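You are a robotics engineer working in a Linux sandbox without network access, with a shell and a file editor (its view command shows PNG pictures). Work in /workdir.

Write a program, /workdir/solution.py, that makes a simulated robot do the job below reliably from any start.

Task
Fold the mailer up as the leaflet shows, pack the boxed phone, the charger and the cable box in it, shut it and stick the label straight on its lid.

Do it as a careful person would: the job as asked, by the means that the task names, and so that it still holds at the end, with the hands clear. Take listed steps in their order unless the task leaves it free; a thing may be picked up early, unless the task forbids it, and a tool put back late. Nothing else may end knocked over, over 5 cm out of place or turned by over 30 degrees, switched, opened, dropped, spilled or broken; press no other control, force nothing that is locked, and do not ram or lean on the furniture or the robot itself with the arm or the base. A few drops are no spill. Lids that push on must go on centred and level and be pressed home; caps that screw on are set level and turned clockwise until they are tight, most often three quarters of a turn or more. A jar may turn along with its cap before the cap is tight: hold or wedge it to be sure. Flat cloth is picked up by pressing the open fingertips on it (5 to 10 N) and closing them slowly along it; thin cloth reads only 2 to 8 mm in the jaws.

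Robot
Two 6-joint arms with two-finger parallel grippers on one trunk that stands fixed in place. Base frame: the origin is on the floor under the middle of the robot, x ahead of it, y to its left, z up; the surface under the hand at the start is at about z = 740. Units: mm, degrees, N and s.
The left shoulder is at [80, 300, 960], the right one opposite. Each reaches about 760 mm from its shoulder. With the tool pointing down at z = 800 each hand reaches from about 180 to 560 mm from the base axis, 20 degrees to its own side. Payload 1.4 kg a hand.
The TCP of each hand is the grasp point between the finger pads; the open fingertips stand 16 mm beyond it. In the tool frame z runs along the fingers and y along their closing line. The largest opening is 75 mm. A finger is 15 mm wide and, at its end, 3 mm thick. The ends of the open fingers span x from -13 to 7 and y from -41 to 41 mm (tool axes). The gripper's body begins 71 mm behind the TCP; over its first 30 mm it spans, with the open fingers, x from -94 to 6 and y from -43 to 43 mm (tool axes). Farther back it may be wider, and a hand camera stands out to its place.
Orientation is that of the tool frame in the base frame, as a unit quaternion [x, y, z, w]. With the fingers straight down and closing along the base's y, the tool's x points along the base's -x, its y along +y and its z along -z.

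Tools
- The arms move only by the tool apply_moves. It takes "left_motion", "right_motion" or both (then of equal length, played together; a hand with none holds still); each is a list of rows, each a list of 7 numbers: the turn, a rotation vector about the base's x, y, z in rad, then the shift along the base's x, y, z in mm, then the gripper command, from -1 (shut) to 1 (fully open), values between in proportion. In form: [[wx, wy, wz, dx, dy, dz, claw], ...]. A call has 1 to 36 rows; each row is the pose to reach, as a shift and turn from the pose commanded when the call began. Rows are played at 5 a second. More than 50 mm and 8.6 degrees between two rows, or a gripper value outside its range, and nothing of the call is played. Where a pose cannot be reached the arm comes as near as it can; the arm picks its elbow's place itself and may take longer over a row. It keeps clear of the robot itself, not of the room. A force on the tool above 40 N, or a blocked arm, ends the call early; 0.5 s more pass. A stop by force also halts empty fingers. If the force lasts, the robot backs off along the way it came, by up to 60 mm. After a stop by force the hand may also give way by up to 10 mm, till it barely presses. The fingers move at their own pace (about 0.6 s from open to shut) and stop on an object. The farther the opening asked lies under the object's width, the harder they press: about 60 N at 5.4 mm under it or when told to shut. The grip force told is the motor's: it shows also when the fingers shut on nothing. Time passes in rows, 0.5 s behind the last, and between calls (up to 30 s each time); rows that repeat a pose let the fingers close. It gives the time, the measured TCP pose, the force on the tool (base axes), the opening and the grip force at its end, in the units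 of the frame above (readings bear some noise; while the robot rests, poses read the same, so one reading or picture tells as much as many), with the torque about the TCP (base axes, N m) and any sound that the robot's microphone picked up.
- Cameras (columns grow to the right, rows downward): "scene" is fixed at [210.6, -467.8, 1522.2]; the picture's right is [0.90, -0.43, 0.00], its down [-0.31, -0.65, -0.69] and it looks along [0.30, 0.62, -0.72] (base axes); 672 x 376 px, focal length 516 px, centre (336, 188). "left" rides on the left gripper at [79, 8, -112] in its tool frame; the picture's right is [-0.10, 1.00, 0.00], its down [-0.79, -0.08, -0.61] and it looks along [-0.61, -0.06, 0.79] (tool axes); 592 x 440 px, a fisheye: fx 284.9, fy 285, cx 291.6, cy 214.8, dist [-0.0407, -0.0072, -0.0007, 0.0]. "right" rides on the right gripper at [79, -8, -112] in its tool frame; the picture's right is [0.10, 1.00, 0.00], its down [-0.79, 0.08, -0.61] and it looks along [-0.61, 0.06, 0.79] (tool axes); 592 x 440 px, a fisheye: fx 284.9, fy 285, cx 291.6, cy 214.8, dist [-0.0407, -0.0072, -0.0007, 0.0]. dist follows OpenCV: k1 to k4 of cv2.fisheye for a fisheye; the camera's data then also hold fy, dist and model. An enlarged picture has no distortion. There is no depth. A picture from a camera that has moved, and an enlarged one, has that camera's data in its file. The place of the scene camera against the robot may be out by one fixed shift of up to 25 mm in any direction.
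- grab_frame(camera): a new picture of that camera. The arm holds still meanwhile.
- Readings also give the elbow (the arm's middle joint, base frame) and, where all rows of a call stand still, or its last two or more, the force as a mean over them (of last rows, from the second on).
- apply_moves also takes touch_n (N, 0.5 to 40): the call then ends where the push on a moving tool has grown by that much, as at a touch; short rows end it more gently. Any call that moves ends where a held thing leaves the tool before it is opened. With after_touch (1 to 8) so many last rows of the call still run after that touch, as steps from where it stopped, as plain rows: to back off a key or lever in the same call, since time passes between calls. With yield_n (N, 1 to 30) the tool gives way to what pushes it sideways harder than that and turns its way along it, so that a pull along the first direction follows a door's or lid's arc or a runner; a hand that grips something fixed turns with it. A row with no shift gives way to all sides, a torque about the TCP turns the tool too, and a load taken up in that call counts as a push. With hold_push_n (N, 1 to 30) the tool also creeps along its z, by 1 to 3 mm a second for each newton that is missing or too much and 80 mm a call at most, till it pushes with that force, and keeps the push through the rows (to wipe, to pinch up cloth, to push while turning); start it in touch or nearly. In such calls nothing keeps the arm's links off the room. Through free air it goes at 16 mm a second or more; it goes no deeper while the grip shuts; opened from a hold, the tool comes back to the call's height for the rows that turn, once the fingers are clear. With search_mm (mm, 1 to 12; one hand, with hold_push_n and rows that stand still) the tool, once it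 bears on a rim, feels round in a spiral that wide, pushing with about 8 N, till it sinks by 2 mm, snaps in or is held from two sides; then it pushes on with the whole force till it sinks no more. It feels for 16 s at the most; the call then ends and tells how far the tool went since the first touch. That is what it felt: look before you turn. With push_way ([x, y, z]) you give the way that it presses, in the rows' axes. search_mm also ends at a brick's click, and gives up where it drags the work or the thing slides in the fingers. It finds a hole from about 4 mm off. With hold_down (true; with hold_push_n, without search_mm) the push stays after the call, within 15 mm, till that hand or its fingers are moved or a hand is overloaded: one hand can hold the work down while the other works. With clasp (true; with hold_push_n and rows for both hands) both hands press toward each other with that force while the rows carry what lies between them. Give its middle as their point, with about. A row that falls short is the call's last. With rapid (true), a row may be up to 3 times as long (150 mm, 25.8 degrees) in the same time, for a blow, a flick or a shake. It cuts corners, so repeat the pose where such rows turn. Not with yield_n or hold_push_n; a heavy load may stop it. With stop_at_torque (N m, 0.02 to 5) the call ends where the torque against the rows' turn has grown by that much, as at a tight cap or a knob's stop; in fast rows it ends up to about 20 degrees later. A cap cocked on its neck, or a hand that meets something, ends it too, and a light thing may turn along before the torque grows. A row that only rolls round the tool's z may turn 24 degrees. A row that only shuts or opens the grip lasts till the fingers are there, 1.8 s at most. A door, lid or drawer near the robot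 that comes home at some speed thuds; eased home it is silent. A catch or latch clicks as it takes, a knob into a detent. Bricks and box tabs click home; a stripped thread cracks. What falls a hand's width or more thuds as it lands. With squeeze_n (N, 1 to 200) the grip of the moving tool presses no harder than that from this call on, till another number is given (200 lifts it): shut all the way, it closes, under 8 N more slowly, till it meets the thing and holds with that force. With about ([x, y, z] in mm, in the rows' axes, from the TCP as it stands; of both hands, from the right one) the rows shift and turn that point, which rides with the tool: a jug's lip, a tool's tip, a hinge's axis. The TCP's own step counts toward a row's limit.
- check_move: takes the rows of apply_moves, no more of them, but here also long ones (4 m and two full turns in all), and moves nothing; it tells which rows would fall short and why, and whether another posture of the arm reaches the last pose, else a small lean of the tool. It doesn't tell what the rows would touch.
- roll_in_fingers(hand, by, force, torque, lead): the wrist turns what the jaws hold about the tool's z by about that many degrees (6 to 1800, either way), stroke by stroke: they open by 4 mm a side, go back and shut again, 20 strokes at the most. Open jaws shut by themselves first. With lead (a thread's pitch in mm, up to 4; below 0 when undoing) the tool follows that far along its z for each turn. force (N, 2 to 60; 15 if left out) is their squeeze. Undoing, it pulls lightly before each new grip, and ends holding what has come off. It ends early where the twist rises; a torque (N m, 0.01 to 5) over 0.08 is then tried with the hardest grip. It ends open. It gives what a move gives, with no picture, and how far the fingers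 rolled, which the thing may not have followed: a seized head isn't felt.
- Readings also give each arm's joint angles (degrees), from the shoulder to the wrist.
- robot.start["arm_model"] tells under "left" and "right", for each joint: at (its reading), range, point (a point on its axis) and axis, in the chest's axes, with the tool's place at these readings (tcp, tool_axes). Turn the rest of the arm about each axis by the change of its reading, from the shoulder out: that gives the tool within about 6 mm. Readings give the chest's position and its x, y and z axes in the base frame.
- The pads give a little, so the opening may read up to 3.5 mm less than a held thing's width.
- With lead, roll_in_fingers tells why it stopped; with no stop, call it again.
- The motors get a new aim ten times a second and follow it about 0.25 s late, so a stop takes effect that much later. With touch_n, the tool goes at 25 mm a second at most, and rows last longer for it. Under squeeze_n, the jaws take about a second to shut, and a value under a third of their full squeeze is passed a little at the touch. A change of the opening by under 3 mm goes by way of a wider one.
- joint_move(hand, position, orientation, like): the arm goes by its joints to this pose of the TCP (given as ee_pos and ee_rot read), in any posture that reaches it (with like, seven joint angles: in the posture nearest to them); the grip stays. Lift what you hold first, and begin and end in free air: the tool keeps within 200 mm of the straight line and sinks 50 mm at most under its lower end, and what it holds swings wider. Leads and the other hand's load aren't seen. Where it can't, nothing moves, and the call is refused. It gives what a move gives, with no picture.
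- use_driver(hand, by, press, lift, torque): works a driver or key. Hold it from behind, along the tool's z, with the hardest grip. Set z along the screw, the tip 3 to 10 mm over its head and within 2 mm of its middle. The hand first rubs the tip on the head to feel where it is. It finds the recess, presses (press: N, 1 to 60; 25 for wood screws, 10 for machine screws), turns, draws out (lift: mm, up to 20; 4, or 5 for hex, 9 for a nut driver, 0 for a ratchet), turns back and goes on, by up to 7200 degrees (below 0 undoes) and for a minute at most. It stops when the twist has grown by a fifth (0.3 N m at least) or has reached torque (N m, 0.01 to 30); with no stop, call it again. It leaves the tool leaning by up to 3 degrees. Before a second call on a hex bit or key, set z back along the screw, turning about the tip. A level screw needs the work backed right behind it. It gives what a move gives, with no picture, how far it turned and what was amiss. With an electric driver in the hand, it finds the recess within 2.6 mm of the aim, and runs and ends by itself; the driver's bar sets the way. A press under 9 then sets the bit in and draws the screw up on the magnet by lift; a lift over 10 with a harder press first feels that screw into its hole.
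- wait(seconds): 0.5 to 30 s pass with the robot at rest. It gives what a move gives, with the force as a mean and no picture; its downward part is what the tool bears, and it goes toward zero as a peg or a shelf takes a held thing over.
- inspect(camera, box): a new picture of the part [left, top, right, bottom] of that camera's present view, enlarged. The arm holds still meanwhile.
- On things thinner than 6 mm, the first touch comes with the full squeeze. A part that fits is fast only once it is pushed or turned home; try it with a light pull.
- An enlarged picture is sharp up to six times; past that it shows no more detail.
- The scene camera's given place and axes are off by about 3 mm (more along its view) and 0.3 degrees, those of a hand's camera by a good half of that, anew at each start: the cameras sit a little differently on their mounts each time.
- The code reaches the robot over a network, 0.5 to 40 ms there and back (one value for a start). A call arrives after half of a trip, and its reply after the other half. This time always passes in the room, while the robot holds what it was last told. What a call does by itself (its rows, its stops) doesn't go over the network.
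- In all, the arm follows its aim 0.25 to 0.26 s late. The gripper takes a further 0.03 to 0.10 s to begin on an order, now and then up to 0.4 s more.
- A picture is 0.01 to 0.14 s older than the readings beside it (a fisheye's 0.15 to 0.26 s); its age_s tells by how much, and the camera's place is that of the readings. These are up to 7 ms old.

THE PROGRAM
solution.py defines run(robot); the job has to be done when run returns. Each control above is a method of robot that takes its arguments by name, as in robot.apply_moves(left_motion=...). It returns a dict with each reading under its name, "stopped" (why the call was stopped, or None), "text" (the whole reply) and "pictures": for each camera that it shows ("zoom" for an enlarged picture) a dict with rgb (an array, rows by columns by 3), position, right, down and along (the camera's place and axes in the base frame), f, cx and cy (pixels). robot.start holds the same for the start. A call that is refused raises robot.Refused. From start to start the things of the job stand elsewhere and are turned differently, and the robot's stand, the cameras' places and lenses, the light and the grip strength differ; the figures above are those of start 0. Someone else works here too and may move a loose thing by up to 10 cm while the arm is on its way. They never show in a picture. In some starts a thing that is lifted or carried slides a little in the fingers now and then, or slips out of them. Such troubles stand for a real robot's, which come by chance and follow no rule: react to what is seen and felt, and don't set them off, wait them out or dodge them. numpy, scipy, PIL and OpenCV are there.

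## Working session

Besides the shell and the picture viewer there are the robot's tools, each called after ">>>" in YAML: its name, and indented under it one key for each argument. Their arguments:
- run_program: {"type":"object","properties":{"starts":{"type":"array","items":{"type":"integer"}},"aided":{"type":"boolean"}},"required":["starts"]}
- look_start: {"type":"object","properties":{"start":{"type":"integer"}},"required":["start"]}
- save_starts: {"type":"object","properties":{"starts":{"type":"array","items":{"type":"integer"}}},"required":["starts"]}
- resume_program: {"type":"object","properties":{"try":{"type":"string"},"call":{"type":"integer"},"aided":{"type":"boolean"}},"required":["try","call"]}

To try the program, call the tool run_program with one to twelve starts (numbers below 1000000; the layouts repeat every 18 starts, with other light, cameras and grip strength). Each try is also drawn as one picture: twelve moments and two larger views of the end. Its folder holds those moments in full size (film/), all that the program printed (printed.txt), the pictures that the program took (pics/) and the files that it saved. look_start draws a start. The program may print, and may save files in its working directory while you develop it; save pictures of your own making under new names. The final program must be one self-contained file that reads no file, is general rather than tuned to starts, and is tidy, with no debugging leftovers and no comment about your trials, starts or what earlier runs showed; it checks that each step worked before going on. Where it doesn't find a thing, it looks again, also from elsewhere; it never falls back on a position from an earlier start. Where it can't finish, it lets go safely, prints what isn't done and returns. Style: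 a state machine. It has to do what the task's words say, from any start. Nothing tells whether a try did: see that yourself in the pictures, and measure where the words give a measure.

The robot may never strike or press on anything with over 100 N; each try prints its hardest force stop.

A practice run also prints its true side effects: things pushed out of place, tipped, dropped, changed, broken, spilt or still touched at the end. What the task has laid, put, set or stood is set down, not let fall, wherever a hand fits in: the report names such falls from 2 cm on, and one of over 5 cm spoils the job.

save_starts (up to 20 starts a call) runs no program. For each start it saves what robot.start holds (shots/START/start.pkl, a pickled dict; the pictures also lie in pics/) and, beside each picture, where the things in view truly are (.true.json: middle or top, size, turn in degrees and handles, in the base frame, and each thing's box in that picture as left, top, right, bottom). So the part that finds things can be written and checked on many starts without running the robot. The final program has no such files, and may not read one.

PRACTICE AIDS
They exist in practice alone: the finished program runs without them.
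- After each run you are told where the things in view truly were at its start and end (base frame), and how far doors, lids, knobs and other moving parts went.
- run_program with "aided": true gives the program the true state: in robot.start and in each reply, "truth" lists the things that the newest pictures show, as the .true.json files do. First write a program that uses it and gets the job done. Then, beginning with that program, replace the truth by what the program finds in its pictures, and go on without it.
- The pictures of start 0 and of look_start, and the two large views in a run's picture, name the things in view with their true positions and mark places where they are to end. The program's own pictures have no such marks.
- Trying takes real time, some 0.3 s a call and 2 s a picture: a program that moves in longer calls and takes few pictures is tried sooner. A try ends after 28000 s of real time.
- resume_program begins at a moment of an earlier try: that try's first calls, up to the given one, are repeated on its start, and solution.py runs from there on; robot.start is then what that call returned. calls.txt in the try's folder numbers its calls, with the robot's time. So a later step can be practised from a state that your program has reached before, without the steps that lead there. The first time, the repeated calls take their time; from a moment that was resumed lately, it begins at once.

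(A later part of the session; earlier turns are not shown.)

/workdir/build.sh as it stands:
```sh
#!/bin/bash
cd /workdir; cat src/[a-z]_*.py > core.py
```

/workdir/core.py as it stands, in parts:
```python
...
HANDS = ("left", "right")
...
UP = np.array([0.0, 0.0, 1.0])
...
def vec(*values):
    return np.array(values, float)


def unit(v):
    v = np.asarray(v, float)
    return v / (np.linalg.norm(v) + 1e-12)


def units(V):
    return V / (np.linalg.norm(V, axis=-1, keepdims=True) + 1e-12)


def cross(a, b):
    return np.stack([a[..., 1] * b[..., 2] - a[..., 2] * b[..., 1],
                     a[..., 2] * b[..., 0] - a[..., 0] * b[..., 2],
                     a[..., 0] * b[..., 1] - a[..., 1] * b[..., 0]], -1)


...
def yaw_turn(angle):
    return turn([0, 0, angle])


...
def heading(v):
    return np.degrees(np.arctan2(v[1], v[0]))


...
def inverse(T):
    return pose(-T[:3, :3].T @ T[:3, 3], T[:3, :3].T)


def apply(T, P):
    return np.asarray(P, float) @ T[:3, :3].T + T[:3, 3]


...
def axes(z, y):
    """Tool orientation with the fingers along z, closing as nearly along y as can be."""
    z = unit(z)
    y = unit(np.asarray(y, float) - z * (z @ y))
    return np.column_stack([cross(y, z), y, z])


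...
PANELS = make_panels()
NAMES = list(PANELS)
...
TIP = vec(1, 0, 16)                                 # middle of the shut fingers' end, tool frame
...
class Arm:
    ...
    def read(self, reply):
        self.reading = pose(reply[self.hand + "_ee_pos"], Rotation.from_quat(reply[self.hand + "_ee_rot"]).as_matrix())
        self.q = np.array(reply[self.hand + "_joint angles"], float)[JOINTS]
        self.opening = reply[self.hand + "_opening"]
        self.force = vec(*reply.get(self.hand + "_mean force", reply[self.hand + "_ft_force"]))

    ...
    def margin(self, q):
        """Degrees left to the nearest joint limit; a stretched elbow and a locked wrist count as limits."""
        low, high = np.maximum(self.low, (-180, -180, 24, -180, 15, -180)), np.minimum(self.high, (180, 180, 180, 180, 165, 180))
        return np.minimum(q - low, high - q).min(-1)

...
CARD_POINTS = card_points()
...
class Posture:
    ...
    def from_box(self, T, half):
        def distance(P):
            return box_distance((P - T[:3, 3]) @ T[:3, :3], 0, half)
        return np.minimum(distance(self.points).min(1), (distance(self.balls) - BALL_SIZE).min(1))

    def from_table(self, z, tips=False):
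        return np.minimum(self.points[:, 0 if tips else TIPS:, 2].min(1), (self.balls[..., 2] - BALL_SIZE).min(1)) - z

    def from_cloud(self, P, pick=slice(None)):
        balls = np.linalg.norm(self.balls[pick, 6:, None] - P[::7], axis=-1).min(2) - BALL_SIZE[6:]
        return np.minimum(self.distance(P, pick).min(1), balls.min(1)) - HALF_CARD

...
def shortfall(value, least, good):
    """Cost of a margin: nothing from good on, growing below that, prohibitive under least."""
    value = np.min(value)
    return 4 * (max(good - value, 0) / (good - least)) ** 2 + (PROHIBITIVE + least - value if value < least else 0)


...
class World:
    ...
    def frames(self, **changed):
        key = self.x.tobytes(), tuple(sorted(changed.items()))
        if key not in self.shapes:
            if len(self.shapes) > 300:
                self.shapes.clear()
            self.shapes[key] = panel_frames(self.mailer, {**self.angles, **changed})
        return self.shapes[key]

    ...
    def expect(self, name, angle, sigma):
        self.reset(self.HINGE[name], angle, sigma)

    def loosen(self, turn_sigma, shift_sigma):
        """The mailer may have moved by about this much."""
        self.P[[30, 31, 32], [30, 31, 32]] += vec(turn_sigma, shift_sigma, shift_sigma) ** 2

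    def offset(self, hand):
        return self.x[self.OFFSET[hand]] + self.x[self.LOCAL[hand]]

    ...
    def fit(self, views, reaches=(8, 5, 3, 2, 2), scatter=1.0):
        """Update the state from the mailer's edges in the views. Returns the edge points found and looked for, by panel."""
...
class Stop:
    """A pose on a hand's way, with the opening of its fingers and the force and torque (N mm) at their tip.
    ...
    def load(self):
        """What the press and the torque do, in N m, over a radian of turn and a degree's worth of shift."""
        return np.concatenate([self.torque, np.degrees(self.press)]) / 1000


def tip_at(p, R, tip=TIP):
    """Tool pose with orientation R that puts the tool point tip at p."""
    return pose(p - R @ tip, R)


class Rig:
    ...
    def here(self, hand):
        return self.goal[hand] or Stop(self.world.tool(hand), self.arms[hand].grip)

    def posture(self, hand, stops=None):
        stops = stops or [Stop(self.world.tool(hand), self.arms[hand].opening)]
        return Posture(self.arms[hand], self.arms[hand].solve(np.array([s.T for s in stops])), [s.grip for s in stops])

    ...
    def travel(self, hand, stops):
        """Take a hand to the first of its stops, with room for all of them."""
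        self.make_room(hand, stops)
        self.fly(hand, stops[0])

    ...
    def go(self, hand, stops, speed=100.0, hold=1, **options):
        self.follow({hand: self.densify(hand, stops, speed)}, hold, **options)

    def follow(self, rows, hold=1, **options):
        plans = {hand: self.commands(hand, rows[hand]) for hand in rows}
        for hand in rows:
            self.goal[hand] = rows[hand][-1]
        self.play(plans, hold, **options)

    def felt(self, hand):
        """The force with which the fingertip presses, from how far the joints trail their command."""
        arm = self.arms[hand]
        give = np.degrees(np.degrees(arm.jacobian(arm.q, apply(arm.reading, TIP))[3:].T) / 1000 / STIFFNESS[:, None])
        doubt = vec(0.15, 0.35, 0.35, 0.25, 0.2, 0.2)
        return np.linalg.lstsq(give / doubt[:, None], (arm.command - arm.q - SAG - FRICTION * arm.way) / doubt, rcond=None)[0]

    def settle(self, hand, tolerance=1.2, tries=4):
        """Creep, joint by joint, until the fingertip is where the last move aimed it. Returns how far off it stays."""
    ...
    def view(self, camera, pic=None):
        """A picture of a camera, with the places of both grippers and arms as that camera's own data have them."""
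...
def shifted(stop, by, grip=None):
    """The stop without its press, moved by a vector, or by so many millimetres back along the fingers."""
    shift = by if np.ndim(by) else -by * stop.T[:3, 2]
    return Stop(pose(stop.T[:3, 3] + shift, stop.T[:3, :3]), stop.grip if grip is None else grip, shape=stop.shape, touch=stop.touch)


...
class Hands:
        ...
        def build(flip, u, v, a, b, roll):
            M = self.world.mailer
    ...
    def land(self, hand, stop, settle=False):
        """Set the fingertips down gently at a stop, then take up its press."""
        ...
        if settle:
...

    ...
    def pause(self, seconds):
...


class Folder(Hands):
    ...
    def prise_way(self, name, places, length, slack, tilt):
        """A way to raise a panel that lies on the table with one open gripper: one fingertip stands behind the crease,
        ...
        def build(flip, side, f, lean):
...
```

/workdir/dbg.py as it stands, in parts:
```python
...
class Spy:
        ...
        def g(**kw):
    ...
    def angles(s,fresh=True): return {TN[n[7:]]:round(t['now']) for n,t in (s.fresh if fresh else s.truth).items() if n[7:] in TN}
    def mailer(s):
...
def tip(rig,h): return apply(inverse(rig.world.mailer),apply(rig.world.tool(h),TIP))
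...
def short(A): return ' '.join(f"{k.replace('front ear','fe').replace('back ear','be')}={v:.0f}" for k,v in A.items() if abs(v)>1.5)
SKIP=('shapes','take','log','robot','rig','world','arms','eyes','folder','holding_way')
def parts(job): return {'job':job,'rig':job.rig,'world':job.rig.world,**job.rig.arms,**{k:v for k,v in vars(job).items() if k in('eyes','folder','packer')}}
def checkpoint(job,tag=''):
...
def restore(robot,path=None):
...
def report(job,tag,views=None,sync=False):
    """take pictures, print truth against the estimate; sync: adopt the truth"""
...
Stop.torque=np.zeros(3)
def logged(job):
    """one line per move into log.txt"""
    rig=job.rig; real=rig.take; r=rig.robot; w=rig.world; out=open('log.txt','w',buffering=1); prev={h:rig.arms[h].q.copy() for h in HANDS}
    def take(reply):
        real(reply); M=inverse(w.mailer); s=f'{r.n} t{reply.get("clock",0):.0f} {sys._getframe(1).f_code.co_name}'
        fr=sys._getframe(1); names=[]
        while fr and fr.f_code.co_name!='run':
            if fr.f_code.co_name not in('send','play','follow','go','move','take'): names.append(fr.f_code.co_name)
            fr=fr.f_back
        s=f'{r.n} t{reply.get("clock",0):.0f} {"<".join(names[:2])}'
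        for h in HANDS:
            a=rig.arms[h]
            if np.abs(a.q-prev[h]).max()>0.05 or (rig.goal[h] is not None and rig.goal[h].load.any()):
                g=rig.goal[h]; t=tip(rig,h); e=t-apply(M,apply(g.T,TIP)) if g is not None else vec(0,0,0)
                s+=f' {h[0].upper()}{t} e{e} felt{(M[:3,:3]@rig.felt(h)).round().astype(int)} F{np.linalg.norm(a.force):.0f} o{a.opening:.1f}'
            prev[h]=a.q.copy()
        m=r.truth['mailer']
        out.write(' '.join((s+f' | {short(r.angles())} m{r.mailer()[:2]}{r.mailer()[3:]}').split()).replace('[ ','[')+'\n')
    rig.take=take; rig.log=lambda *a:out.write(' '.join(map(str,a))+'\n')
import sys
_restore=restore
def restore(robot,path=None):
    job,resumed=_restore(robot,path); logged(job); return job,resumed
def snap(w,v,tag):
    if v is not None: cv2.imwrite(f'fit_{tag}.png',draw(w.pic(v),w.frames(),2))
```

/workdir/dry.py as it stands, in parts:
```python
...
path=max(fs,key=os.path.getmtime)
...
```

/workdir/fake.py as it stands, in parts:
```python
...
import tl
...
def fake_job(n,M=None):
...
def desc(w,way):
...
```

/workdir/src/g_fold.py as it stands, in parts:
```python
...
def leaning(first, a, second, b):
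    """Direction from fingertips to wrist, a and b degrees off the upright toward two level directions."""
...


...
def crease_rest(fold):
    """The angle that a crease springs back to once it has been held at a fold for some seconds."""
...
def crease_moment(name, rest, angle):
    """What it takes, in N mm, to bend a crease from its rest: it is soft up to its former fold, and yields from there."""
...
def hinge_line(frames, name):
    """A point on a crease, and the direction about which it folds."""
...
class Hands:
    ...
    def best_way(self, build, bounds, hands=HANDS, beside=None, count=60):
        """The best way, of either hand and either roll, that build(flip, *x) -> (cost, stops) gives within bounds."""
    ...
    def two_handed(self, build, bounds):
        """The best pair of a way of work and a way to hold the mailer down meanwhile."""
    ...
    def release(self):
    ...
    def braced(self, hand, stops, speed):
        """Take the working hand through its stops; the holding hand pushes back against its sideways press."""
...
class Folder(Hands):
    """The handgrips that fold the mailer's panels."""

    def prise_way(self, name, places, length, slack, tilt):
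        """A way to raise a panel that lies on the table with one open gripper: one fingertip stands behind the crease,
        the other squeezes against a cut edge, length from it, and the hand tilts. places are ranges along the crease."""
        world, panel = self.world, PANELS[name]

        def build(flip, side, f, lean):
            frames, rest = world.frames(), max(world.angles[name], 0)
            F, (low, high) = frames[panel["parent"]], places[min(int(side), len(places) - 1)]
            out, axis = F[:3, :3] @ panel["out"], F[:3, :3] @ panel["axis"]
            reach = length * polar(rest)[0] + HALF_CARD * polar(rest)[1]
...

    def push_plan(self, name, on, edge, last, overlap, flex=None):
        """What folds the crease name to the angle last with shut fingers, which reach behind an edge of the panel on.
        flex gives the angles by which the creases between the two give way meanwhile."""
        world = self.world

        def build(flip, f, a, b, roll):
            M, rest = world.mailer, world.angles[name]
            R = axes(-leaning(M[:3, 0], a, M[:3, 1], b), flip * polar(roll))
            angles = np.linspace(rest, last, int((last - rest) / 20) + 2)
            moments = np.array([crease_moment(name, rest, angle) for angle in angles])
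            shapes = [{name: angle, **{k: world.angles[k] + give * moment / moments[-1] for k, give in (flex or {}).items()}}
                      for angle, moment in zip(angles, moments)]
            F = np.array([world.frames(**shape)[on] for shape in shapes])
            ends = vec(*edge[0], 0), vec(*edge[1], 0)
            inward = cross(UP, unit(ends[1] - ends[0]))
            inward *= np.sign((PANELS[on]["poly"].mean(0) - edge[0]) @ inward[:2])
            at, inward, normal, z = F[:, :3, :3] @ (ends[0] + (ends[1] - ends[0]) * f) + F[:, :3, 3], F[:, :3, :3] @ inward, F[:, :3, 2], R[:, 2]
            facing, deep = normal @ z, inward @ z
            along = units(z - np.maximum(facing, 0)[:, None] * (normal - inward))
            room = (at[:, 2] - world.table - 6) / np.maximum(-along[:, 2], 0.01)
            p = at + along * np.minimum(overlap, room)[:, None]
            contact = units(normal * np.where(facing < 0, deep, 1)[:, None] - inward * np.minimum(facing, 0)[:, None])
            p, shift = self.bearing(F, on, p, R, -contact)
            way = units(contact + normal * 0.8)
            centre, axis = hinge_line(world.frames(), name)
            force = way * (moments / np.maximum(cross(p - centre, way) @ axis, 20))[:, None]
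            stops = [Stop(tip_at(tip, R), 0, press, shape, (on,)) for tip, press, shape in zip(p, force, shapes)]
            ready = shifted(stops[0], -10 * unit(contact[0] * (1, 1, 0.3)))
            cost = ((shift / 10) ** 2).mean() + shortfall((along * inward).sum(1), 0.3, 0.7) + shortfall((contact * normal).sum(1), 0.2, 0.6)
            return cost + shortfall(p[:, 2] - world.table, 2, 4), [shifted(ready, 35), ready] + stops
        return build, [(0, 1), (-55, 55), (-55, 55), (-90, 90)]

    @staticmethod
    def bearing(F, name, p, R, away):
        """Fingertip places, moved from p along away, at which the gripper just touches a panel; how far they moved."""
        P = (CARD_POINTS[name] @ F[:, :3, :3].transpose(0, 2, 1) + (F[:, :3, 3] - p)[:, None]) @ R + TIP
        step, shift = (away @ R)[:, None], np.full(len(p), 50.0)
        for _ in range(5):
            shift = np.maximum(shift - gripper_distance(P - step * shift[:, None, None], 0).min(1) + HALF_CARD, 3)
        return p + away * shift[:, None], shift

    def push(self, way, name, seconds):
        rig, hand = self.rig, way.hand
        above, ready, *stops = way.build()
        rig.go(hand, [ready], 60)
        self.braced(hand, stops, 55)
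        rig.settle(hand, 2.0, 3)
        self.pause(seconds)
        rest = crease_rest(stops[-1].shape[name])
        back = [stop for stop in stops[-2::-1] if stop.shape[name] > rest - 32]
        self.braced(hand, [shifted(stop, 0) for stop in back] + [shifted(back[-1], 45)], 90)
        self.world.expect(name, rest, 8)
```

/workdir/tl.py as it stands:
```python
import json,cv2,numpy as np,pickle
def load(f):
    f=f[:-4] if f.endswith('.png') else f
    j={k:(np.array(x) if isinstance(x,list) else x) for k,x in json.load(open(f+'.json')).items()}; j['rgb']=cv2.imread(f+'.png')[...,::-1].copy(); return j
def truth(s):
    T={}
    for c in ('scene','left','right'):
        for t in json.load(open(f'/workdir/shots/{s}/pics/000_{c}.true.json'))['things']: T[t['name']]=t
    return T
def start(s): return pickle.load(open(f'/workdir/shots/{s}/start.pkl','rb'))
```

View /workdir/v/a.png

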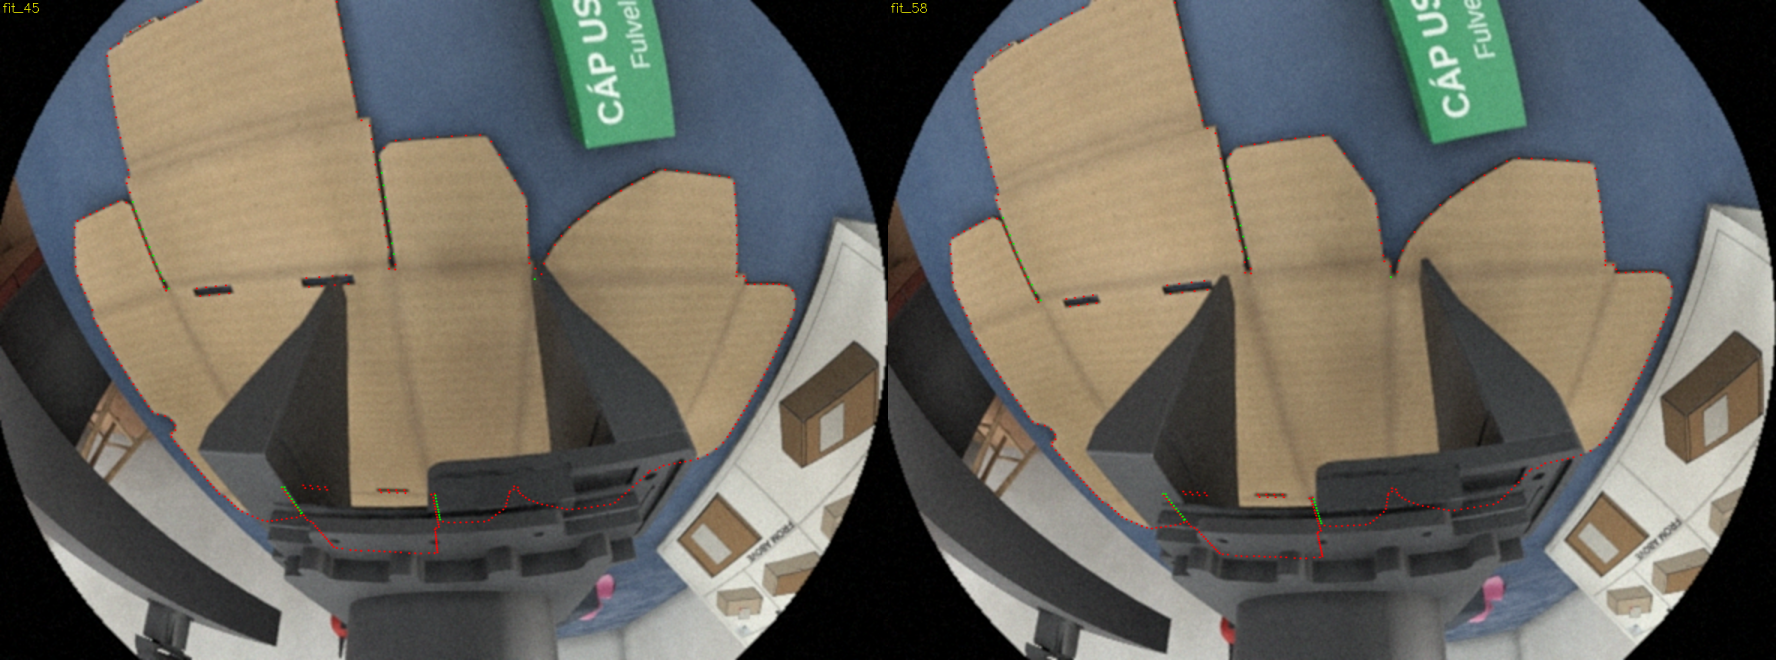

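```bash
cd /workdir; python - <<'EOF'
s=open('dbg.py').read()
i=s.index('def logged(job):'); j=s.index('import sys\n_restore')
s=s[:i]+'''def logged(job):
    """one line per move into log.txt"""
    rig=job.rig; r=rig.robot; w=rig.world; out=open('log.txt','w',buffering=1)
    def line(hands):
        M=inverse(w.mailer); fr=sys._getframe(2); names=[]
        while fr and fr.f_code.co_name!='run':
            if fr.f_code.co_name not in('send','play','follow','go','move','take'): names.append(fr.f_code.co_name)
            fr=fr.f_back
        s=f'{r.n} t{r.last.get("clock",0):.0f} {"<".join(names[:2])}'
        for h in HANDS:
            a=rig.arms[h]; g=rig.goal[h]
            if h in hands or (g is not None and g.load.any()):
                t=tip(rig,h); e=t-apply(M,apply(g.T,TIP)) if g is not None else vec(0,0,0)
                s+=f' {h[0].upper()}{t} e{e} felt{(M[:3,:3]@rig.felt(h)).round().astype(int)} F{np.linalg.norm(a.force):.0f}'
                if a.opening>0.3: s+=f' o{a.opening:.1f}/{r.last.get(h+"_gripper_force",0):.0f}'
        out.write(' '.join((s+f' | {short(r.angles())} m{r.mailer()[:2]}{r.mailer()[3:]}').split()).replace('[ ','[')+'\\n')
    real=rig.send
    def send(rows,options):
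        try: real(rows,options)
        finally: line(rows[0])
    rig.send=send; rig.log=lambda *a:out.write(' '.join(map(str,a))+'\\n'); rig.line=lambda:line(())
'''+s[j:]
s=s.replace("SKIP=('shapes','take','log',","SKIP=('shapes','send','line','log',")
open('dbg.py','w').write(s)
EOF
cat > solution.py <<'EOF'
import sys; sys.path.insert(0,'/workdir')
from dbg import *
from fake import desc
def run(robot):
    job,resumed=restore(robot); rig=job.rig; w=rig.world; f=job.folder; robot=rig.robot
    def prise(name,places,length,slack,tilt,sq,D):
        way=f.prise_way(name,places,length,slack,tilt); print(name,desc(w,way)); hand=way.hand
        rig.travel(way.hand,way.stops); w.loosen(2,6); v=rig.view(way.hand); w.fit([v]); print(w.x[30:34])
        above,landing,*tilted=way.build()
        tilted=[Stop(s.T,0,s.press*D/20,torque=s.torque) for s in tilted]; landing.press=landing.press*D/20
        f.land(hand,landing,settle=True)
        rig.follow({hand:[Stop(tilted[0].T,0,landing.press,torque=landing.torque)]},6,squeeze_n=sq)
        o=rig.arms[hand].opening
        for s in tilted:
            rig.go(hand,[s],22)
            if rig.arms[hand].opening<o-12: break
        else: f.pause(3); rig.line(); rig.go(hand,tilted[-2:1:-1],40)
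        s=rig.here(hand)
        rig.follow({hand:[shifted(s,0,landing.grip)]},3,squeeze_n=200); rig.go(hand,[shifted(s,25,landing.grip)],70)
        report(job,name,sync=True)
    prise('back',[(-108,-106)],55.5,5,20,17,24)
    prise('back',[(-108,-106)],55.5,5,24,17,24)
    checkpoint(job,'back')
EOF
python dry.py 044_start10 42
```

```text
back left 0.0 tip[-106.2   84.2   -0. ] az97 tilt3 x[-1. -0. -0.] -> tip[-106.3   80.2   11.5] az-91 tilt18 x[-1.  0. -0.]
[-91.4 354.9  -1.2 738.9]
back
back left 0.0 tip[-106.3   84.2   -0.1] az92 tilt3 x[-1. -0. -0.] -> tip[-106.3   79.5   13.7] az-90 tilt22 x[-1.  0. -0.]
[-91.4 354.9  -1.2 738.9]
back
dry ok 1.706198827
```

>>> resume_program:
  try: "044_start10"
  call: 42
  aided: true

```text
start 10: the program ran to its end; ended at 102 s after 29 calls; force stops 0; side effects: none; picture: runs/046_start10/film.png
truly, at the start (base frame, mm): mailer middle [359.0, -2.0, 741.0], turned -91.0 degrees; boxed phone middle [293.0, 288.0, 750.0], turned -84.0 degrees; mailer inside top [363.0, -2.0, 743.0], turned -91.0 degrees; charger middle [450.0, 286.0, 753.0], turned 91.0 degrees; cable box middle [505.0, 185.0, 749.0], turned 11.0 degrees; label middle [465.0, -295.0, 815.0], turned -103.0 degrees; mailer right outer wall middle [357.0, -128.0, 741.0], turned to -0.0 degrees (shut 90.0, open 0.0); mailer left inner wall middle [363.0, 190.0, 741.0], turned to 0.0 degrees (shut 90.0, open 0.0); mailer right front ear middle [272.0, -118.0, 741.0], turned to -0.0 degrees (shut 90.0, open 0.0); mailer right wall top middle [357.0, -160.0, 741.0], turned to 0.0 degrees (shut 90.0, open 0.0); mailer left wall top middle [362.0, 157.0, 741.0], turned to 0.0 degrees (shut 90.0, open 0.0); mailer front wall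 middle [273.0, 0.0, 741.0], turned to 0.0 degrees (shut 90.0, open 0.0); mailer right inner wall middle [356.0, -193.0, 741.0], turned to 0.0 degrees (shut 90.0, open 0.0); mailer left outer wall middle [362.0, 124.0, 741.0], turned to -0.0 degrees (shut 90.0, open 0.0); mailer left front ear middle [276.0, 118.0, 741.0], turned to -0.0 degrees (shut 90.0, open 0.0); mailer right back ear middle [443.0, -121.0, 741.0], turned to 0.0 degrees (shut 90.0, open 0.0)
truly, at the end (base frame, mm): mailer middle [366.0, -2.0, 742.0], turned -90.0 degrees; boxed phone middle [293.0, 288.0, 750.0], turned -84.0 degrees; mailer inside top [370.0, -2.0, 743.0], turned -90.0 degrees; charger middle [450.0, 286.0, 753.0], turned 91.0 degrees; cable box middle [505.0, 185.0, 749.0], turned 11.0 degrees; label middle [465.0, -295.0, 815.0], turned -103.0 degrees; mailer left back ear middle [452.0, 116.0, 742.0], turned to 0.7 degrees (shut 90.0, open 0.0); mailer left outer wall middle [367.0, 124.0, 742.0], turned to -0.0 degrees (shut 90.0, open 0.0); mailer left wall top middle [367.0, 157.0, 742.0], turned to 0.1 degrees (shut 90.0, open 0.0); mailer left inner wall middle [367.0, 189.0, 742.0], turned to 0.0 degrees (shut 90.0, open 0.0); mailer left lid wing middle [540.0, 104.0, 742.0], turned to 0.1 degrees (shut 90.0, open 0.0); mailer back wall middle [453.0, -2.0, 742.0], turned to 0.1 degrees (shut 90.0, open 0.0); mailer left front ear middle [282.0, 117.0, 749.0], turned to 0.0 degrees (shut 90.0, open 0.0); mailer lid middle [538.0, -3.0, 742.0], turned to -0.1 degrees (shut 90.0, open 0.0); mailer front wall middle [280.0, -1.0, 749.0], turned to 15.4 degrees (shut 90.0, open 0.0); mailer right inner wall middle [365.0, -193.0, 742.0], turned to -0.0 degrees (shut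 90.0, open 0.0)
truly, parts that move: mailer right outer wall turns from 90 (shut) to 0 (open) degrees: -0 at the start, -0 to 0.7 on the way, 0.7 at the end; mailer left inner wall turns from 90 (shut) to 0 (open) degrees: 0 at the start, 0 to 0 on the way, 0 at the end; mailer right front ear turns from 90 (shut) to 0 (open) degrees: -0 at the start, -0 to -0 on the way, 0 at the end; mailer right wall top turns from 90 (shut) to 0 (open) degrees: 0 at the start, -0.1 to 0 on the way, -0.1 at the end; mailer left wall top turns from 90 (shut) to 0 (open) degrees: 0 at the start, 0 to 0.1 on the way, 0.1 at the end; mailer front wall turns from 90 (shut) to 0 (open) degrees: 0 at the start, 0 to 15.4 on the way, 15.4 at the end; mailer right inner wall turns from 90 (shut) to 0 (open) degrees: 0 at the start, 0 to 0 on the way, -0 at the end; mailer left outer wall turns from 90 (shut) to 0 (open) degrees: -0 at the start, -0 to 0.3 on the way, -0 at the end
back left 0.0 tip[-106.2   84.2   -0. ] az97 tilt3 x[-1. -0. -0.] -> tip[-106.3   80.2   11.5] az-91 tilt18 x[-1.  0. -0.]
[-92.2 363.7  -5.3 738.8]
back #57 true: front=15 [363, -2, 741, -90, 0] L[-104.6   80.8   27.7] R[288.4 -35.9 173.4]
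  mailer moved [-92.2 363.7  -5.3]
back left 0.0 tip[-106.3   84.2   -0.1] az92 tilt3 x[-1. -0. -0.] -> tip[-106.3   79.5   13.7] az-90 tilt22 x[-1.  0. -0.]
[-91.2 364.9  -6.8 738.7]
back #70 true: front=15 [366, -2, 742, -90, 0] L[-108.8   71.8   32.2] R[286.9 -43.  173.5]
== CK back call 71 t=102 cpu=2
```

```bash
cd /workdir; cat runs/046_start10/log.txt
```

```text
43 t66 fly<park R[289.6 -30. 173.7] e[0.1 -1. 0.2] felt[0 0 0] F7 o72.8/0 | m[364, -1][-91, 0]
44 t70 fly<travel L[-103.2 85.2 24.2] e[3.1 0.9 2.2] felt[-1 0 -1] F10 o69.8/0 | front=15 m[364, -1][-91, 0]
46 t71 land<prise L[-106. 83.4 8. ] e[0.2 -0.8 2.5] felt[0 0 -1] F11 o69.8/0 | front=15 m[364, -1][-91, 0]
47 t72 settle<land L[-106.6 84.9 6.4] e[-0.3 0.7 1. ] felt[0 0 -1] F11 o69.8/0 | front=15 m[364, -1][-91, 0]
48 t73 settle<land L[-106.1 85.5 4.9] e[0.2 1.3 -0.6] felt[0 0 -2] F10 o69.8/0 | front=15 m[364, -1][-91, 0]
49 t74 settle<land L[-105.9 85.4 5. ] e[0.4 1.2 -0.5] felt[0 0 -1] F5 o69.8/0 | front=15 m[364, -1][-91, 0]
50 t76 land<prise L[-105.4 84.8 2.7] e[0.8 0.6 5.8] felt[0 1 -3] F8 o69.6/0 | front=15 m[364, -1][-91, 0]
51 t78 land<prise L[-105.3 85.2 -1.1] e[1. 1. -1.] felt[0 1 -23] F21 o69.6/0 | front=15 m[364, -1][-91, 0]
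52 t80 prise L[-105.8 84. -1.6] e[0.5 2.3 -1.7] felt[0 1 -22] F21 o50.4/14 | front=15 m[364, -2][-91, 0]
53 t81 prise L[-105.7 84.2 -1.6] e[0.6 2.5 -1.7] felt[0 2 -22] F21 o50.4/13 | front=15 m[364, -2][-91, 0]
54 t83 prise L[-105.3 76.7 -0.3] e[1. -5. -3.3] felt[-1 3 -22] F21 o35.2/0 | front=15 m[364, -2][-91, 0]
55 t84 prise L[-107.2 83.9 4.7] e[-0.9 2.2 1.7] felt[0 -1 -1] F2 o69.2/0 | front=15 m[363, -2][-90, 0]
56 t85 prise L[-104.6 80.8 27.7] e[1.8 0.2 -0.2] felt[0 0 0] F3 o69.2/0 | front=15 m[363, -2][-90, 0]
58 t87 fly<travel L[-106.5 84.9 24.4] e[-0.1 0.7 2.5] felt[0 0 -1] F10 o69.2/0 | front=15 m[363, -2][-90, 0]
60 t88 land<prise L[-105.8 83.3 5.8] e[0.5 -0.9 0.4] felt[0 0 0] F3 o69.2/0 | front=15 m[363, -2][-90, 0]
61 t90 land<prise L[-105.7 86.2 -0.2] e[0.6 2. 2.9] felt[0 0 -1] F2 o69.2/0 | front=15 m[363, -2][-90, 0]
62 t92 land<prise L[-105.3 86.2 -3.9] e[1.1 2. -3.9] felt[-1 1 -22] F17 o69.0/0 | front=15 m[363, -2][-90, 0]
63 t94 prise L[-105.8 82.5 -3.1] e[0.6 0.8 -3.2] felt[0 1 -21] F21 o61.2/14 | front=15 m[364, -2][-91, 0]
64 t95 prise L[-105.8 82.8 -3. ] e[0.6 1.1 -3.1] felt[0 2 -21] F21 o61.2/14 | front=15 m[364, -2][-91, 0]
65 t96 prise L[-105.2 81.1 0.7] e[1.2 -0.5 -2.8] felt[-1 2 -20] F20 o60.8/13 | beL=2 back=7 front=15 m[364, -2][-91, 0]
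66 t97 prise L[-105.7 79.3 3.8] e[0.7 -2. -3.2] felt[-1 3 -19] F21 o58.4/0 | front=15 m[364, -2][-91, 0]
67 t98 prise L[-106.4 71.8 4.4] e[-0.1 -8.8 -6. ] felt[-1 3 -20] F20 o41.8/0 | front=15 m[366, -2][-90, 0]
68 t100 prise L[-106.2 86.7 13.1] e[0.2 6.2 2.7] felt[0 -2 -1] F2 o69.8/0 | front=15 m[366, -2][-90, 0]
69 t101 prise L[-108.8 71.8 32.2] e[-2.4 -2. -2.3] felt[0 0 1] F5 o70.0/0 | front=15 m[366, -2][-90, 0]
```

```bash
cd /workdir
python - <<'EOF'
s=open('src/g_fold.py').read()
i=s.index('    def push_plan('); j=s.index('    @staticmethod\n    def bearing')
s=s[:i]+'''    def push_plan(self, name, on, edge, last, overlap, flex=None):
        """What folds the crease name to the angle last with shut fingers, which reach behind an edge of the panel on.
        Where that edge lies on the table, they first raise it by friction. flex gives the angles by which the creases
        between the two give way meanwhile."""
        world, ends = self.world, (vec(*edge[0], 0), vec(*edge[1], 0))
        across = cross(UP, unit(ends[1] - ends[0]))
        across *= np.sign((PANELS[on]["poly"].mean(0) - edge[0]) @ across[:2])
        flat = apply(world.frames()[on], (ends[0] + ends[1]) / 2)[2] < world.table + 9

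        def build(flip, f, a, b, roll):
            rest = world.angles[name]
            angles = np.linspace(rest, last, int((last - rest) / 20) + 2)
            angles = np.insert(angles, 1, rest + 8) if flat else angles
            moments = np.array([crease_moment(name, rest, angle) for angle in angles])
            shapes = [{name: angle, **{k: world.angles[k] + give * moment / moments[-1] for k, give in (flex or {}).items()}}
                      for angle, moment in zip(angles, moments)]
            F = np.array([world.frames(**shape)[on] for shape in shapes])
            at, inward, normal = F[:, :3, :3] @ (ends[0] + (ends[1] - ends[0]) * f) + F[:, :3, 3], F[:, :3, :3] @ across, F[:, :3, 2]
            ahead = unit((inward[0] + normal[0]) * (1, 1, 0))
            R = axes(-leaning(-ahead, a, cross(UP, ahead), b), flip * yaw_turn(roll) @ ahead)
            facing, deep = normal @ R[:, 2], inward @ R[:, 2]
            along = units(R[:, 2] - np.maximum(facing, 0)[:, None] * (normal - inward))
            riding = np.clip((-facing - 0.3) / 0.45, 0, 1) * flat
            room = np.maximum((at[:, 2] - world.table - 6) / np.maximum(-along[:, 2], 0.01), 1.0)
            p = at + along * np.minimum(overlap + (1.0 - overlap) * riding, room)[:, None]
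            contact = units(normal * np.where(facing < 0, deep, 1)[:, None] - inward * np.minimum(facing, 0)[:, None])
            p, shift = self.bearing(F, on, p, R, -contact)
            way = units(contact + normal * 0.8)
            centre, axis = hinge_line(world.frames(), name)
            force = way * (moments / np.maximum(cross(p - centre, way) @ axis, 20))[:, None] + inward * (self.RIDE_FORCE * riding)[:, None]
            stops = [Stop(tip_at(tip, R), 0, press, shape, (on,)) for tip, press, shape in zip(p, force, shapes)]
            ready = shifted(stops[0], -(7 if flat else 10) * unit(contact[0] * (1, 1, 0.3 * (not flat))))
            cost = ((shift / 10) ** 2).mean()
            if flat:
                ready.press = -3 * UP
                cost += ((a - 14) / 8) ** 2 + (b / 10) ** 2 + (roll / 8) ** 2
            else:
                cost += shortfall((along * inward).sum(1), 0.3, 0.7) + shortfall((contact * normal).sum(1), 0.2, 0.6)
                cost += shortfall(p[:, 2] - world.table, 2, 4)
            return cost, [shifted(ready, 35), ready] + stops
        return build, [(0, 1), (6, 22), (-14, 14), (-12, 12)] if flat else [(0, 1), (-55, 55), (-55, 55), (-90, 90)]

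'''+s[j:]
s=s.replace('''        rig.go(hand, [ready], 60)
        self.braced(hand, stops, 55)
''','''        if ready.press.any():
            self.land(hand, ready)
            self.braced(hand, [Stop(stops[0].T, 0, stops[0].press + ready.press / 2)], 12)
            self.braced(hand, stops[:3], 30)
            self.braced(hand, stops[3:], 55)
        else:
            rig.go(hand, [ready], 60)
            self.braced(hand, stops, 55)
''')
s=s.replace('''    """The handgrips that fold the mailer's panels."""
''','''    """The handgrips that fold the mailer's panels."""

    RIDE_FORCE = 5.5
''')
open('src/g_fold.py','w').write(s)
EOF
./build.sh; cat > t9.py <<'EOF'
from fake import *
job=fake_job(10); rig=job.rig; w=rig.world; f=job.folder
def T(tag,fn):
    t=time.process_time(); r=fn(); t=time.process_time()-t
    if isinstance(r,Way): print(tag,f'{t:.1f}s',desc(w,r))
    elif r[1] is None: print(tag,f'{t:.1f}s none')
    else: print(tag,f'{t:.1f}s {r[0]:.1f}',desc(w,r[1]),'\n      hold',desc(w,r[2]).split('->')[1],r[2].cost)
    return r
if __name__=='__main__':
  w.expect('front',16,1)
  for last in (60,105,115,125):
    for s,e in ((1,'R'),(-1,'L')): r=T(f'bpush{last}',lambda:f.two_handed(*f.push_plan('back','wing'+e,((125*s,207.1),(105*s,214)),last,14,{'lid':12,'wing'+e:5})))
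  T('fpush',lambda:f.two_handed(*f.push_plan('front','front',((-80,-116.3),(-20,-116.3)),141,14)))
EOF
python t9.py
```

```text
bpush60 2.8s 7.1 right 7.1 tip[119.7 220.6  -1.5] az14 tilt12 x[-1.   0.2  0.2] -> tip[114.3 118.1 126.8] az14 tilt12 x[-1.   0.2  0.2] 
      hold  tip[32.6 -9.9  1.5] az53 tilt1 x[-0.9  0.5  0. ] 0.00017514666857629946
bpush60 2.6s 6.6 left 6.6 tip[-118.9  220.8   -1.4] az176 tilt15 x[1.  0.1 0.3] -> tip[-112.7  118.7  127.3] az176 tilt15 x[1.  0.1 0.3] 
      hold  tip[-34.8  -5.3   1.5] az162 tilt1 x[0.7 0.7 0. ] 0.00010191249532716993
bpush105 2.0s 11.9 right 11.4 tip[125.2 218.8  -1.6] az15 tilt14 x[-1.   0.1  0.2] -> tip[118.2   6.8 126.7] az15 tilt14 x[-1.   0.1  0.2] 
      hold  tip[47.1 -6.6  3.4] az-74 tilt36 x[-1.  -0.   0.2] 0.5526138275266567
bpush105 0.7s none
bpush115 0.7s none
bpush115 0.7s none
bpush125 0.8s none
bpush125 0.8s none
fpush 5.6s 7.2 right 6.4 tip[ -58.5 -129.5    3.8] az-8 tilt28 x[ 0.9 -0.1 -0.5] -> tip[-57.3 -23.9  31.1] az-8 tilt28 x[ 0.9 -0.1 -0.5] 
      hold  tip[-72.3   6.2   3.5] az172 tilt41 x[-0.3 -0.9 -0.2] 0.6938628934187326
```

```bash
cd /workdir; cat >> src/g_fold.py <<'EOF'

    def on_lid(self, flip, u, lean, **shape):
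        """The tool's pose when it reaches over the tuck flap and pinches the lid."""
        F = self.world.frames(**shape)["lid"]
        return F @ tip_at(vec(u, 218, 0), axes((np.tan(np.radians(lean)), -1, 0), flip * UP))

    def crimp_way(self, last):
        """A way to fold the half raised back wall to the angle last: the hand takes the lid from above and pushes it
        down, so that the wall folds under it and no other hand is needed."""
        world = self.world

        def build(flip, u, lean):
            rest, lid = world.angles["back"], world.angles["lid"]

            def stop(back, bend, down, grip=0):
                shape = {"back": back, "lid": lid + bend}
                T, (hinge, axis) = self.on_lid(flip, u, lean, **shape), hinge_line(world.frames(**shape), "lid")
                force = -down * (UP + 0.2 * world.mailer[:3, 1])
                arm = hinge - apply(T, TIP)
                torque = axis * np.clip(18 * bend, -320, 320) + cross(arm - axis * (arm @ axis), force)
                return Stop(T, grip, force, shape, ("lid", "flap"), torque)
            steps = [step for step in ((75, 5, 3), (90, 7, 8), (105, 0, 12), (118, -12, 14)) if step[0] > rest + 6]
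            taken = stop(rest, 0, 0, 44)
            stops = [stop(*step) for step in steps + [((118 + last) / 2, -30, 14), (last, -48, 12.5)]]
            left = stop(crease_rest(last), -crease_rest(48), 0, 44)
            return (u / 50) ** 2 + (lean / 20) ** 2, [shifted(taken, 78), taken] + stops + [left, shifted(left, 78)]
        return self.best_way(build, [(-55, 55), (-30, 30)], count=30)

    def crimp(self, way, seconds):
        rig, hand = self.rig, way.hand
        above, taken, *stops, left, clear = way.build()
        rig.go(hand, [taken], 90)
        rig.follow({hand: [shifted(taken, 0, 0)]}, 5, squeeze_n=35)
        rig.go(hand, stops, 45)
        rig.settle(hand, 2.0, 2)
        self.pause(seconds)
        rig.go(hand, [stops[-3], shifted(left, 0, 0)], 60)
        rig.follow({hand: [left]}, 2, squeeze_n=200)
        rig.go(hand, [clear], 120)
        for name, angle in left.shape.items():
            self.world.expect(name, angle, 8)
EOF
./build.sh
cat >> dbg.py <<'EOF'
def desc(w,way):
    M=inverse(w.mailer); out=[]
    for T in way.posture.T[[1,-1]]:
        L=M@T; b=-L[:3,2]; out.append(f'tip{apply(L,TIP).round()} az{heading(b):.0f} tilt{np.degrees(np.arccos(b[2])):.0f} x{L[:3,0]}')
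    return ' '.join((f'{way.hand} {way.cost:.1f} '+' -> '.join(out)).split())
def refit(job,hand,loose=(2,6)):
    w=job.world; w.loosen(*loose); v=job.rig.view(hand); w.fit([v]); snap(w,v,job.rig.robot.n)
    if v is not None: job.rig.log('fit',w.x[30:34],short(w.angles),'| true',short(job.rig.robot.angles()))
def do_push(job,name,plans,sec,keep=False):
    f=job.folder; rig=job.rig; w=job.world
    c,work,hold=min((f.two_handed(*f.push_plan(name,*p)) for p in plans),key=lambda r:r[0])
    print(name,round(c,1),desc(w,work),'\n  hold',desc(w,hold).split('->')[1])
    f.hold(hold); rig.travel(work.hand,work.stops); refit(job,work.hand,(1,3)); f.push(work,name,sec)
    if not keep: f.release()
    return work
EOF
cat > solution.py <<'EOF'
import sys; sys.path.insert(0,'/workdir')
from dbg import *
def run(robot):
    job,resumed=restore(robot); rig=job.rig; w=rig.world; f=job.folder; robot=rig.robot
    w.x[31]+=5
    do_push(job,'back',[('wing'+e,((125*s,207.1),(105*s,214)),105,14,{'lid':12,'wing'+e:5}) for s,e in ((1,'R'),(-1,'L'))],8)
    report(job,'back',sync=True); checkpoint(job,'back1')
    if w.angles['back']<40: return
    way=f.crimp_way(142); print(desc(w,way)); rig.travel(way.hand,way.stops); refit(job,way.hand); f.crimp(way,9)
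    report(job,'crimp',sync=True); checkpoint(job,'back2')
EOF
python dry.py 044_start10 42
```

```text
Traceback (most recent call last):
  File "/workdir/dry.py", line 27, in <module>
    import runpy; runpy.run_path('solution.py')['run'](None); print('dry ok',time.process_time())
                  ~~~~~~~~~~~~~~~~~~~~~~~~~~~~~~~~~~~~^^^^^^
  File "solution.py", line 6, in run
    do_push(job,'back',[('wing'+e,((125*s,207.1),(105*s,214)),105,14,{'lid':12,'wing'+e:5}) for s,e in ((1,'R'),(-1,'L'))],8)
    ~~~~~~~^^^^^^^^^^^^^^^^^^^^^^^^^^^^^^^^^^^^^^^^^^^^^^^^^^^^^^^^^^^^^^^^^^^^^^^^^^^^^^^^^^^^^^^^^^^^^^^^^^^^^^^^^^^^^^^^^^
  File "/workdir/dbg.py", line 138, in do_push
    print(name,round(c,1),desc(w,work),'\n  hold',desc(w,hold).split('->')[1])
                          ~~~~^^^^^^^^
  File "/workdir/dbg.py", line 129, in desc
    for T in way.posture.T[[1,-1]]:
             ^^^^^^^^^^^
AttributeError: 'NoneType' object has no attribute 'posture'
```

```bash
cd /workdir; cat >> dbg.py <<'EOF'
def why(job,way):
    rig=job.rig; w=job.world; P=way.posture; a=rig.arms[way.hand]; q=P.q-w.offset(way.hand)
    print('   ',desc(w,way)); print('    margin',a.margin(q).round(),'worst q',q[np.argmin(a.margin(q))].round(),'table',P.from_table(w.table).min().round(),{n:int(P.from_box(*b).min()) for n,b in rig.boxes.items() if P.from_box(*b).min()<25})
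    out=[]
    for k,s in enumerate(way.stops):
        g={n:P.from_cloud(apply(w.frames(**s.shape)[n],CARD_POINTS[n]),slice(k,k+1))[0] for n in NAMES if n not in s.touch}; n=min(g,key=g.get); out.append(f'{n}:{g[n]:.0f}')
    print('    card',*out)
EOF
cat > t9.py <<'EOF'
from fake import *
from dbg import desc
job=fake_job(10); rig=job.rig; w=rig.world; f=job.folder
def T(tag,fn):
    t=time.process_time(); r=fn(); t=time.process_time()-t
    if isinstance(r,Way): print(tag,f'{t:.1f}s',desc(w,r))
    elif r[1] is None: print(tag,f'{t:.1f}s none')
    else: print(tag,f'{t:.1f}s {r[0]:.1f}',desc(w,r[1]),'\n      hold',desc(w,r[2]).split('->')[1],round(r[2].cost,1))
    return r
if __name__=='__main__':
  w.expect('front',16,1)
  for x in (365,320):
    w.x[31]=x
    for last in (100,115):
      for s,e in ((1,'R'),(-1,'L')): why(job,f.best_way(*f.push_plan('back','wing'+e,((125*s,207.1),(105*s,214)),last,14,{'lid':12,'wing'+e:5})))
EOF
python t9.py
```

```text
    right 409.8 tip[128. 217. -2.] az14 tilt16 x[-0.9 0.2 0.3] -> tip[121. 19. 130.] az14 tilt16 x[-0.9 0.2 0.3]
    margin [2. 8. 8. 8. 8. 7. 6. 5. 3. 2.] worst q [ 15.  18. 109.  52.  74. 116.] table 12.0 {'feeder': 3}
    card lid:56 lid:35 lid:33 lid:33 lid:33 lid:32 lid:30 lid:29 lid:29 lid:28
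    left 8.1 tip[-128. 218. -1.] az176 tilt15 x[1. 0.2 0.3] -> tip[-120. 18. 130.] az176 tilt15 x[1. 0.2 0.3]
    margin [ 6.  9. 10. 10.  9.  9.  8.  7.  5.  4.] worst q [ 16.  18. 110.  50.  75. 114.] table 13.0 {}
    card lid:55 lid:35 lid:33 lid:33 lid:32 lid:32 lid:30 lid:28 lid:28 lid:28
    right 431.3 tip[129. 183. -4.] az58 tilt15 x[-0.9 0.3 0.1] -> tip[115. -15. 117.] az58 tilt15 x[-0.9 0.3 0.1]
    margin [-10. -10. -10. -10. -10.  -8.  -4.  -5.  -8. -10.] worst q [ 10.  84.  14.  94.  80. 118.] table 14.0 {'crossbar': 24, 'feeder': 8}
    card lid:50 lid:36 lid:33 lid:32 lid:31 lid:25 lid:24 lid:23 lid:23 lid:22
    left 431.5 tip[-128. 192. -3.] az129 tilt11 x[0.9 0.3 0.1] -> tip[-116. -15. 117.] az129 tilt11 x[0.9 0.3 0.1]
    margin [-10. -10. -10. -10. -10.  -2.  -3.  -5.  -7. -10.] worst q [ 12.  83.  14.  90.  81. 118.] table 15.0 {'crossbar': 24, 'cable': 21}
    card lid:50 lid:35 lid:32 lid:31 lid:30 lid:27 lid:26 lid:25 lid:24 lid:23
    right 117.0 tip[124. 219. -1.] az9 tilt14 x[ 0.9 -0.4 -0.2] -> tip[117. 18. 131.] az9 tilt14 x[ 0.9 -0.4 -0.2]
    margin [ 9. 12. 18. 18. 19. 20. 23. 26. 30. 35.] worst q [ 17.  72.  33.  72.  76. -49.] table 18.0 {'feeder': 6}
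    card lid:47 lid:23 lid:22 lid:22 lid:21 flap:17 flap:3 flap:-6 flap:10 lid:18
    left 9.2 tip[-117. 222. -2.] az148 tilt15 x[1. 0.1 0.2] -> tip[-110. 18. 134.] az148 tilt15 x[1. 0.1 0.2]
    margin [ 9. 12. 11. 11. 11. 10.  9.  7.  6.  3.] worst q [ 20.  16. 111.  57.  75. 115.] table 13.0 {'cable': 11}
    card lid:45 lid:24 lid:22 lid:22 lid:21 lid:20 lid:19 lid:18 lid:17 lid:17
    right 114.8 tip[128. 217. -1.] az12 tilt13 x[ 0.9 -0.3 -0.2] -> tip[121. -14. 115.] az12 tilt13 x[ 0.9 -0.3 -0.2]
    margin [10. 14. 19. 19. 19. 20. 24. 28. 33. 40.] worst q [ 18.  72.  34.  73.  77. -53.] table 18.0 {'feeder': 7}
    card lid:49 lid:26 lid:24 lid:24 lid:24 flap:13 flap:-6 flap:0 flap:16 lid:21
    left 6.4 tip[-128. 217. -1.] az175 tilt15 x[-0.9 -0.3 -0.2] -> tip[-121. -14. 115.] az175 tilt15 x[-0.9 -0.3 -0.2]
    margin [13. 15. 21. 20. 21. 22. 26. 30. 35. 42.] worst q [ 18.  70.  37.  70.  75. -55.] table 18.0 {'cable': 17}
    card lid:50 lid:26 lid:25 lid:25 lid:24 flap:17 flap:-0 flap:-1 flap:18 lid:21
```

```bash
cd /workdir; cat > solution.py <<'EOF'
import sys; sys.path.insert(0,'/workdir')
from dbg import *
def run(robot):
    job,resumed=restore(robot); rig=job.rig; w=rig.world; f=job.folder; robot=rig.robot
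    w.x[31]+=5
    do_push(job,'back',[('wing'+e,((134.8*s,172),(134.8*s,197)),48,14,{'lid':11,'wing'+e:11}) for s,e in ((1,'R'),(-1,'L'))],1,keep=True)
    report(job,'lift',sync=True)
    if w.angles['back']<12: return
    do_push(job,'back',[('wing'+e,((134.8*s,175),(134.8*s,195)),112,22,{'lid':11,'wing'+e:11}) for s,e in ((1,'R'),(-1,'L'))],8)
    report(job,'back',sync=True); checkpoint(job,'back1')
    if w.angles['back']<40: return
    way=f.crimp_way(142); print(desc(w,way)); rig.travel(way.hand,way.stops); refit(job,way.hand); f.crimp(way,9)
    report(job,'crimp',sync=True); checkpoint(job,'back2')
EOF
python dry.py 044_start10 42
```

```text
back 118.0 right 2.0 tip[145. 172. -2.] az7 tilt21 x[-0. -1. 0.] -> tip[135. 121. 83.] az7 tilt21 x[-0. -1. 0.] 
  hold  tip[-54. 46. 4.] az-134 tilt23 x[-0.9 -0.3 -0.3]
lift
back 1.2 left 0.5 tip[-133. 187. 32.] az-173 tilt46 x[ 0.7 -0.3 0.7] -> tip[-116. -2. 107.] az-173 tilt46 x[ 0.7 -0.3 0.7] 
  hold  tip[-19. -15. 3.] az-58 tilt38 x[ 0.9 0.5 -0. ]
back
right 449.2 tip[-21. 68. 128.] az34 tilt37 x[ 0.9 -0.2 -0.5] -> tip[ 28. 57. 172.] az39 tilt40 x[ 0.9 -0.2 -0.4]Traceback (most recent call last):
  File "/workdir/dry.py", line 27, in <module>
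    import runpy; runpy.run_path('solution.py')['run'](None); print('dry ok',time.process_time())
                  ~~~~~~~~~~~~~~~~~~~~~~~~~~~~~~~~~~~~^^^^^^
  File "solution.py", line 12, in run
    way=f.crimp_way(142); print(desc(w,way)); rig.travel(way.hand,way.stops); refit(job,way.hand); f.crimp(way,9)
                                              ~~~~~~~~~~^^^^^^^^^^^^^^^^^^^^
  File "/workdir/core.py", line 922, in travel
    self.fly(hand, stops[0])
    ~~~~~~~~^^^^^^^^^^^^^^^^
  File "/workdir/core.py", line 959, in fly
    self.follow({hand: [Stop(T, stop.grip) for T in arm.forward(q)]})
    ~~~~~~~~~~~^^^^^^^^^^^^^^^^^^^^^^^^^^^^^^^^^^^^^^^^^^^^^^^^^^^^^^
  File "/workdir/core.py", line 1003, in follow
    plans = {hand: self.commands(hand, rows[hand]) for hand in rows}
                   ~~~~~~~~~~~~~^^^^^^^^^^^^^^^^^^
  File "/workdir/core.py", line 988, in commands
    raise Trouble(f"the {hand} arm cannot reach {row.T[:3, 3].round()}")
core.Trouble: the right arm cannot reach [454. -55. 979.]
```

```bash
cd /workdir; cat > t10.py <<'EOF'
from t9 import *
w.expect('front',16,1)
for x in (365,320):
  for rest in (62,70):
    w.x[31]=x; w.expect('back',rest,1); why(job,f.crimp_way(142))
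EOF
python t10.py
```

```text
    right 458.0 tip[ -9. 54. 118.] az39 tilt40 x[ 0.9 -0.2 -0.4] -> tip[ 29. 52. 170.] az39 tilt40 x[ 0.9 -0.2 -0.4]
    margin [-19. -10. -10.  46.  60.  63.  57.  52. -10. -19.] worst q [ 26.  69.  14. 107.  51. -59.] table 119.0 {}
    card wingR:44 wingR:37 wingL:20 wingL:19 wingL:19 wingL:19 wingL:19 wingL:19 wingR:26 wingR:44
    left 459.6 tip[ 25. 64. 133.] az149 tilt36 x[-0.9 -0.2 -0.5] -> tip[-30. 45. 168.] az141 tilt40 x[-0.9 -0.2 -0.4]
    margin [-14. -10.  45.  59.  62.  57.  51. -11. -20.] worst q [ 27.  69.  14. 108.  51. -60.] table 128.0 {}
    card wingL:59 wingL:28 wingR:19 wingR:19 wingR:19 wingR:19 wingR:19 wingL:29 wingL:44
    right 457.5 tip[-26. 89. 127.] az39 tilt40 x[ 0.9 -0.2 -0.4] -> tip[ 14. 86. 183.] az39 tilt40 x[ 0.9 -0.2 -0.4]
    margin [-19. -10.  22.  51.  63.  65.  61.  56. -10. -19.] worst q [ 28.  68.  14. 107.  51. -56.] table 128.0 {}
    card wingR:53 wingR:23 wingL:19 wingL:19 wingL:19 wingL:19 wingL:19 wingL:19 wingR:27 wingR:63
    right 457.3 tip[ 35. 112. 151.] az31 tilt36 x[-0.9 0.2 0.5] -> tip[ 74. 140. 208.] az39 tilt40 x[-0.9 0.2 0.4]
    margin [ -4.   7.  -0.  -3.  -4.  -4.  -4.   6. -19.] worst q [ 11.  59.  34. 107.  55. 103.] table 141.0 {}
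    card wingR:59 wingR:22 wingR:6 wingR:6 wingR:6 wingR:6 wingR:6 wingR:22 wingR:59
```

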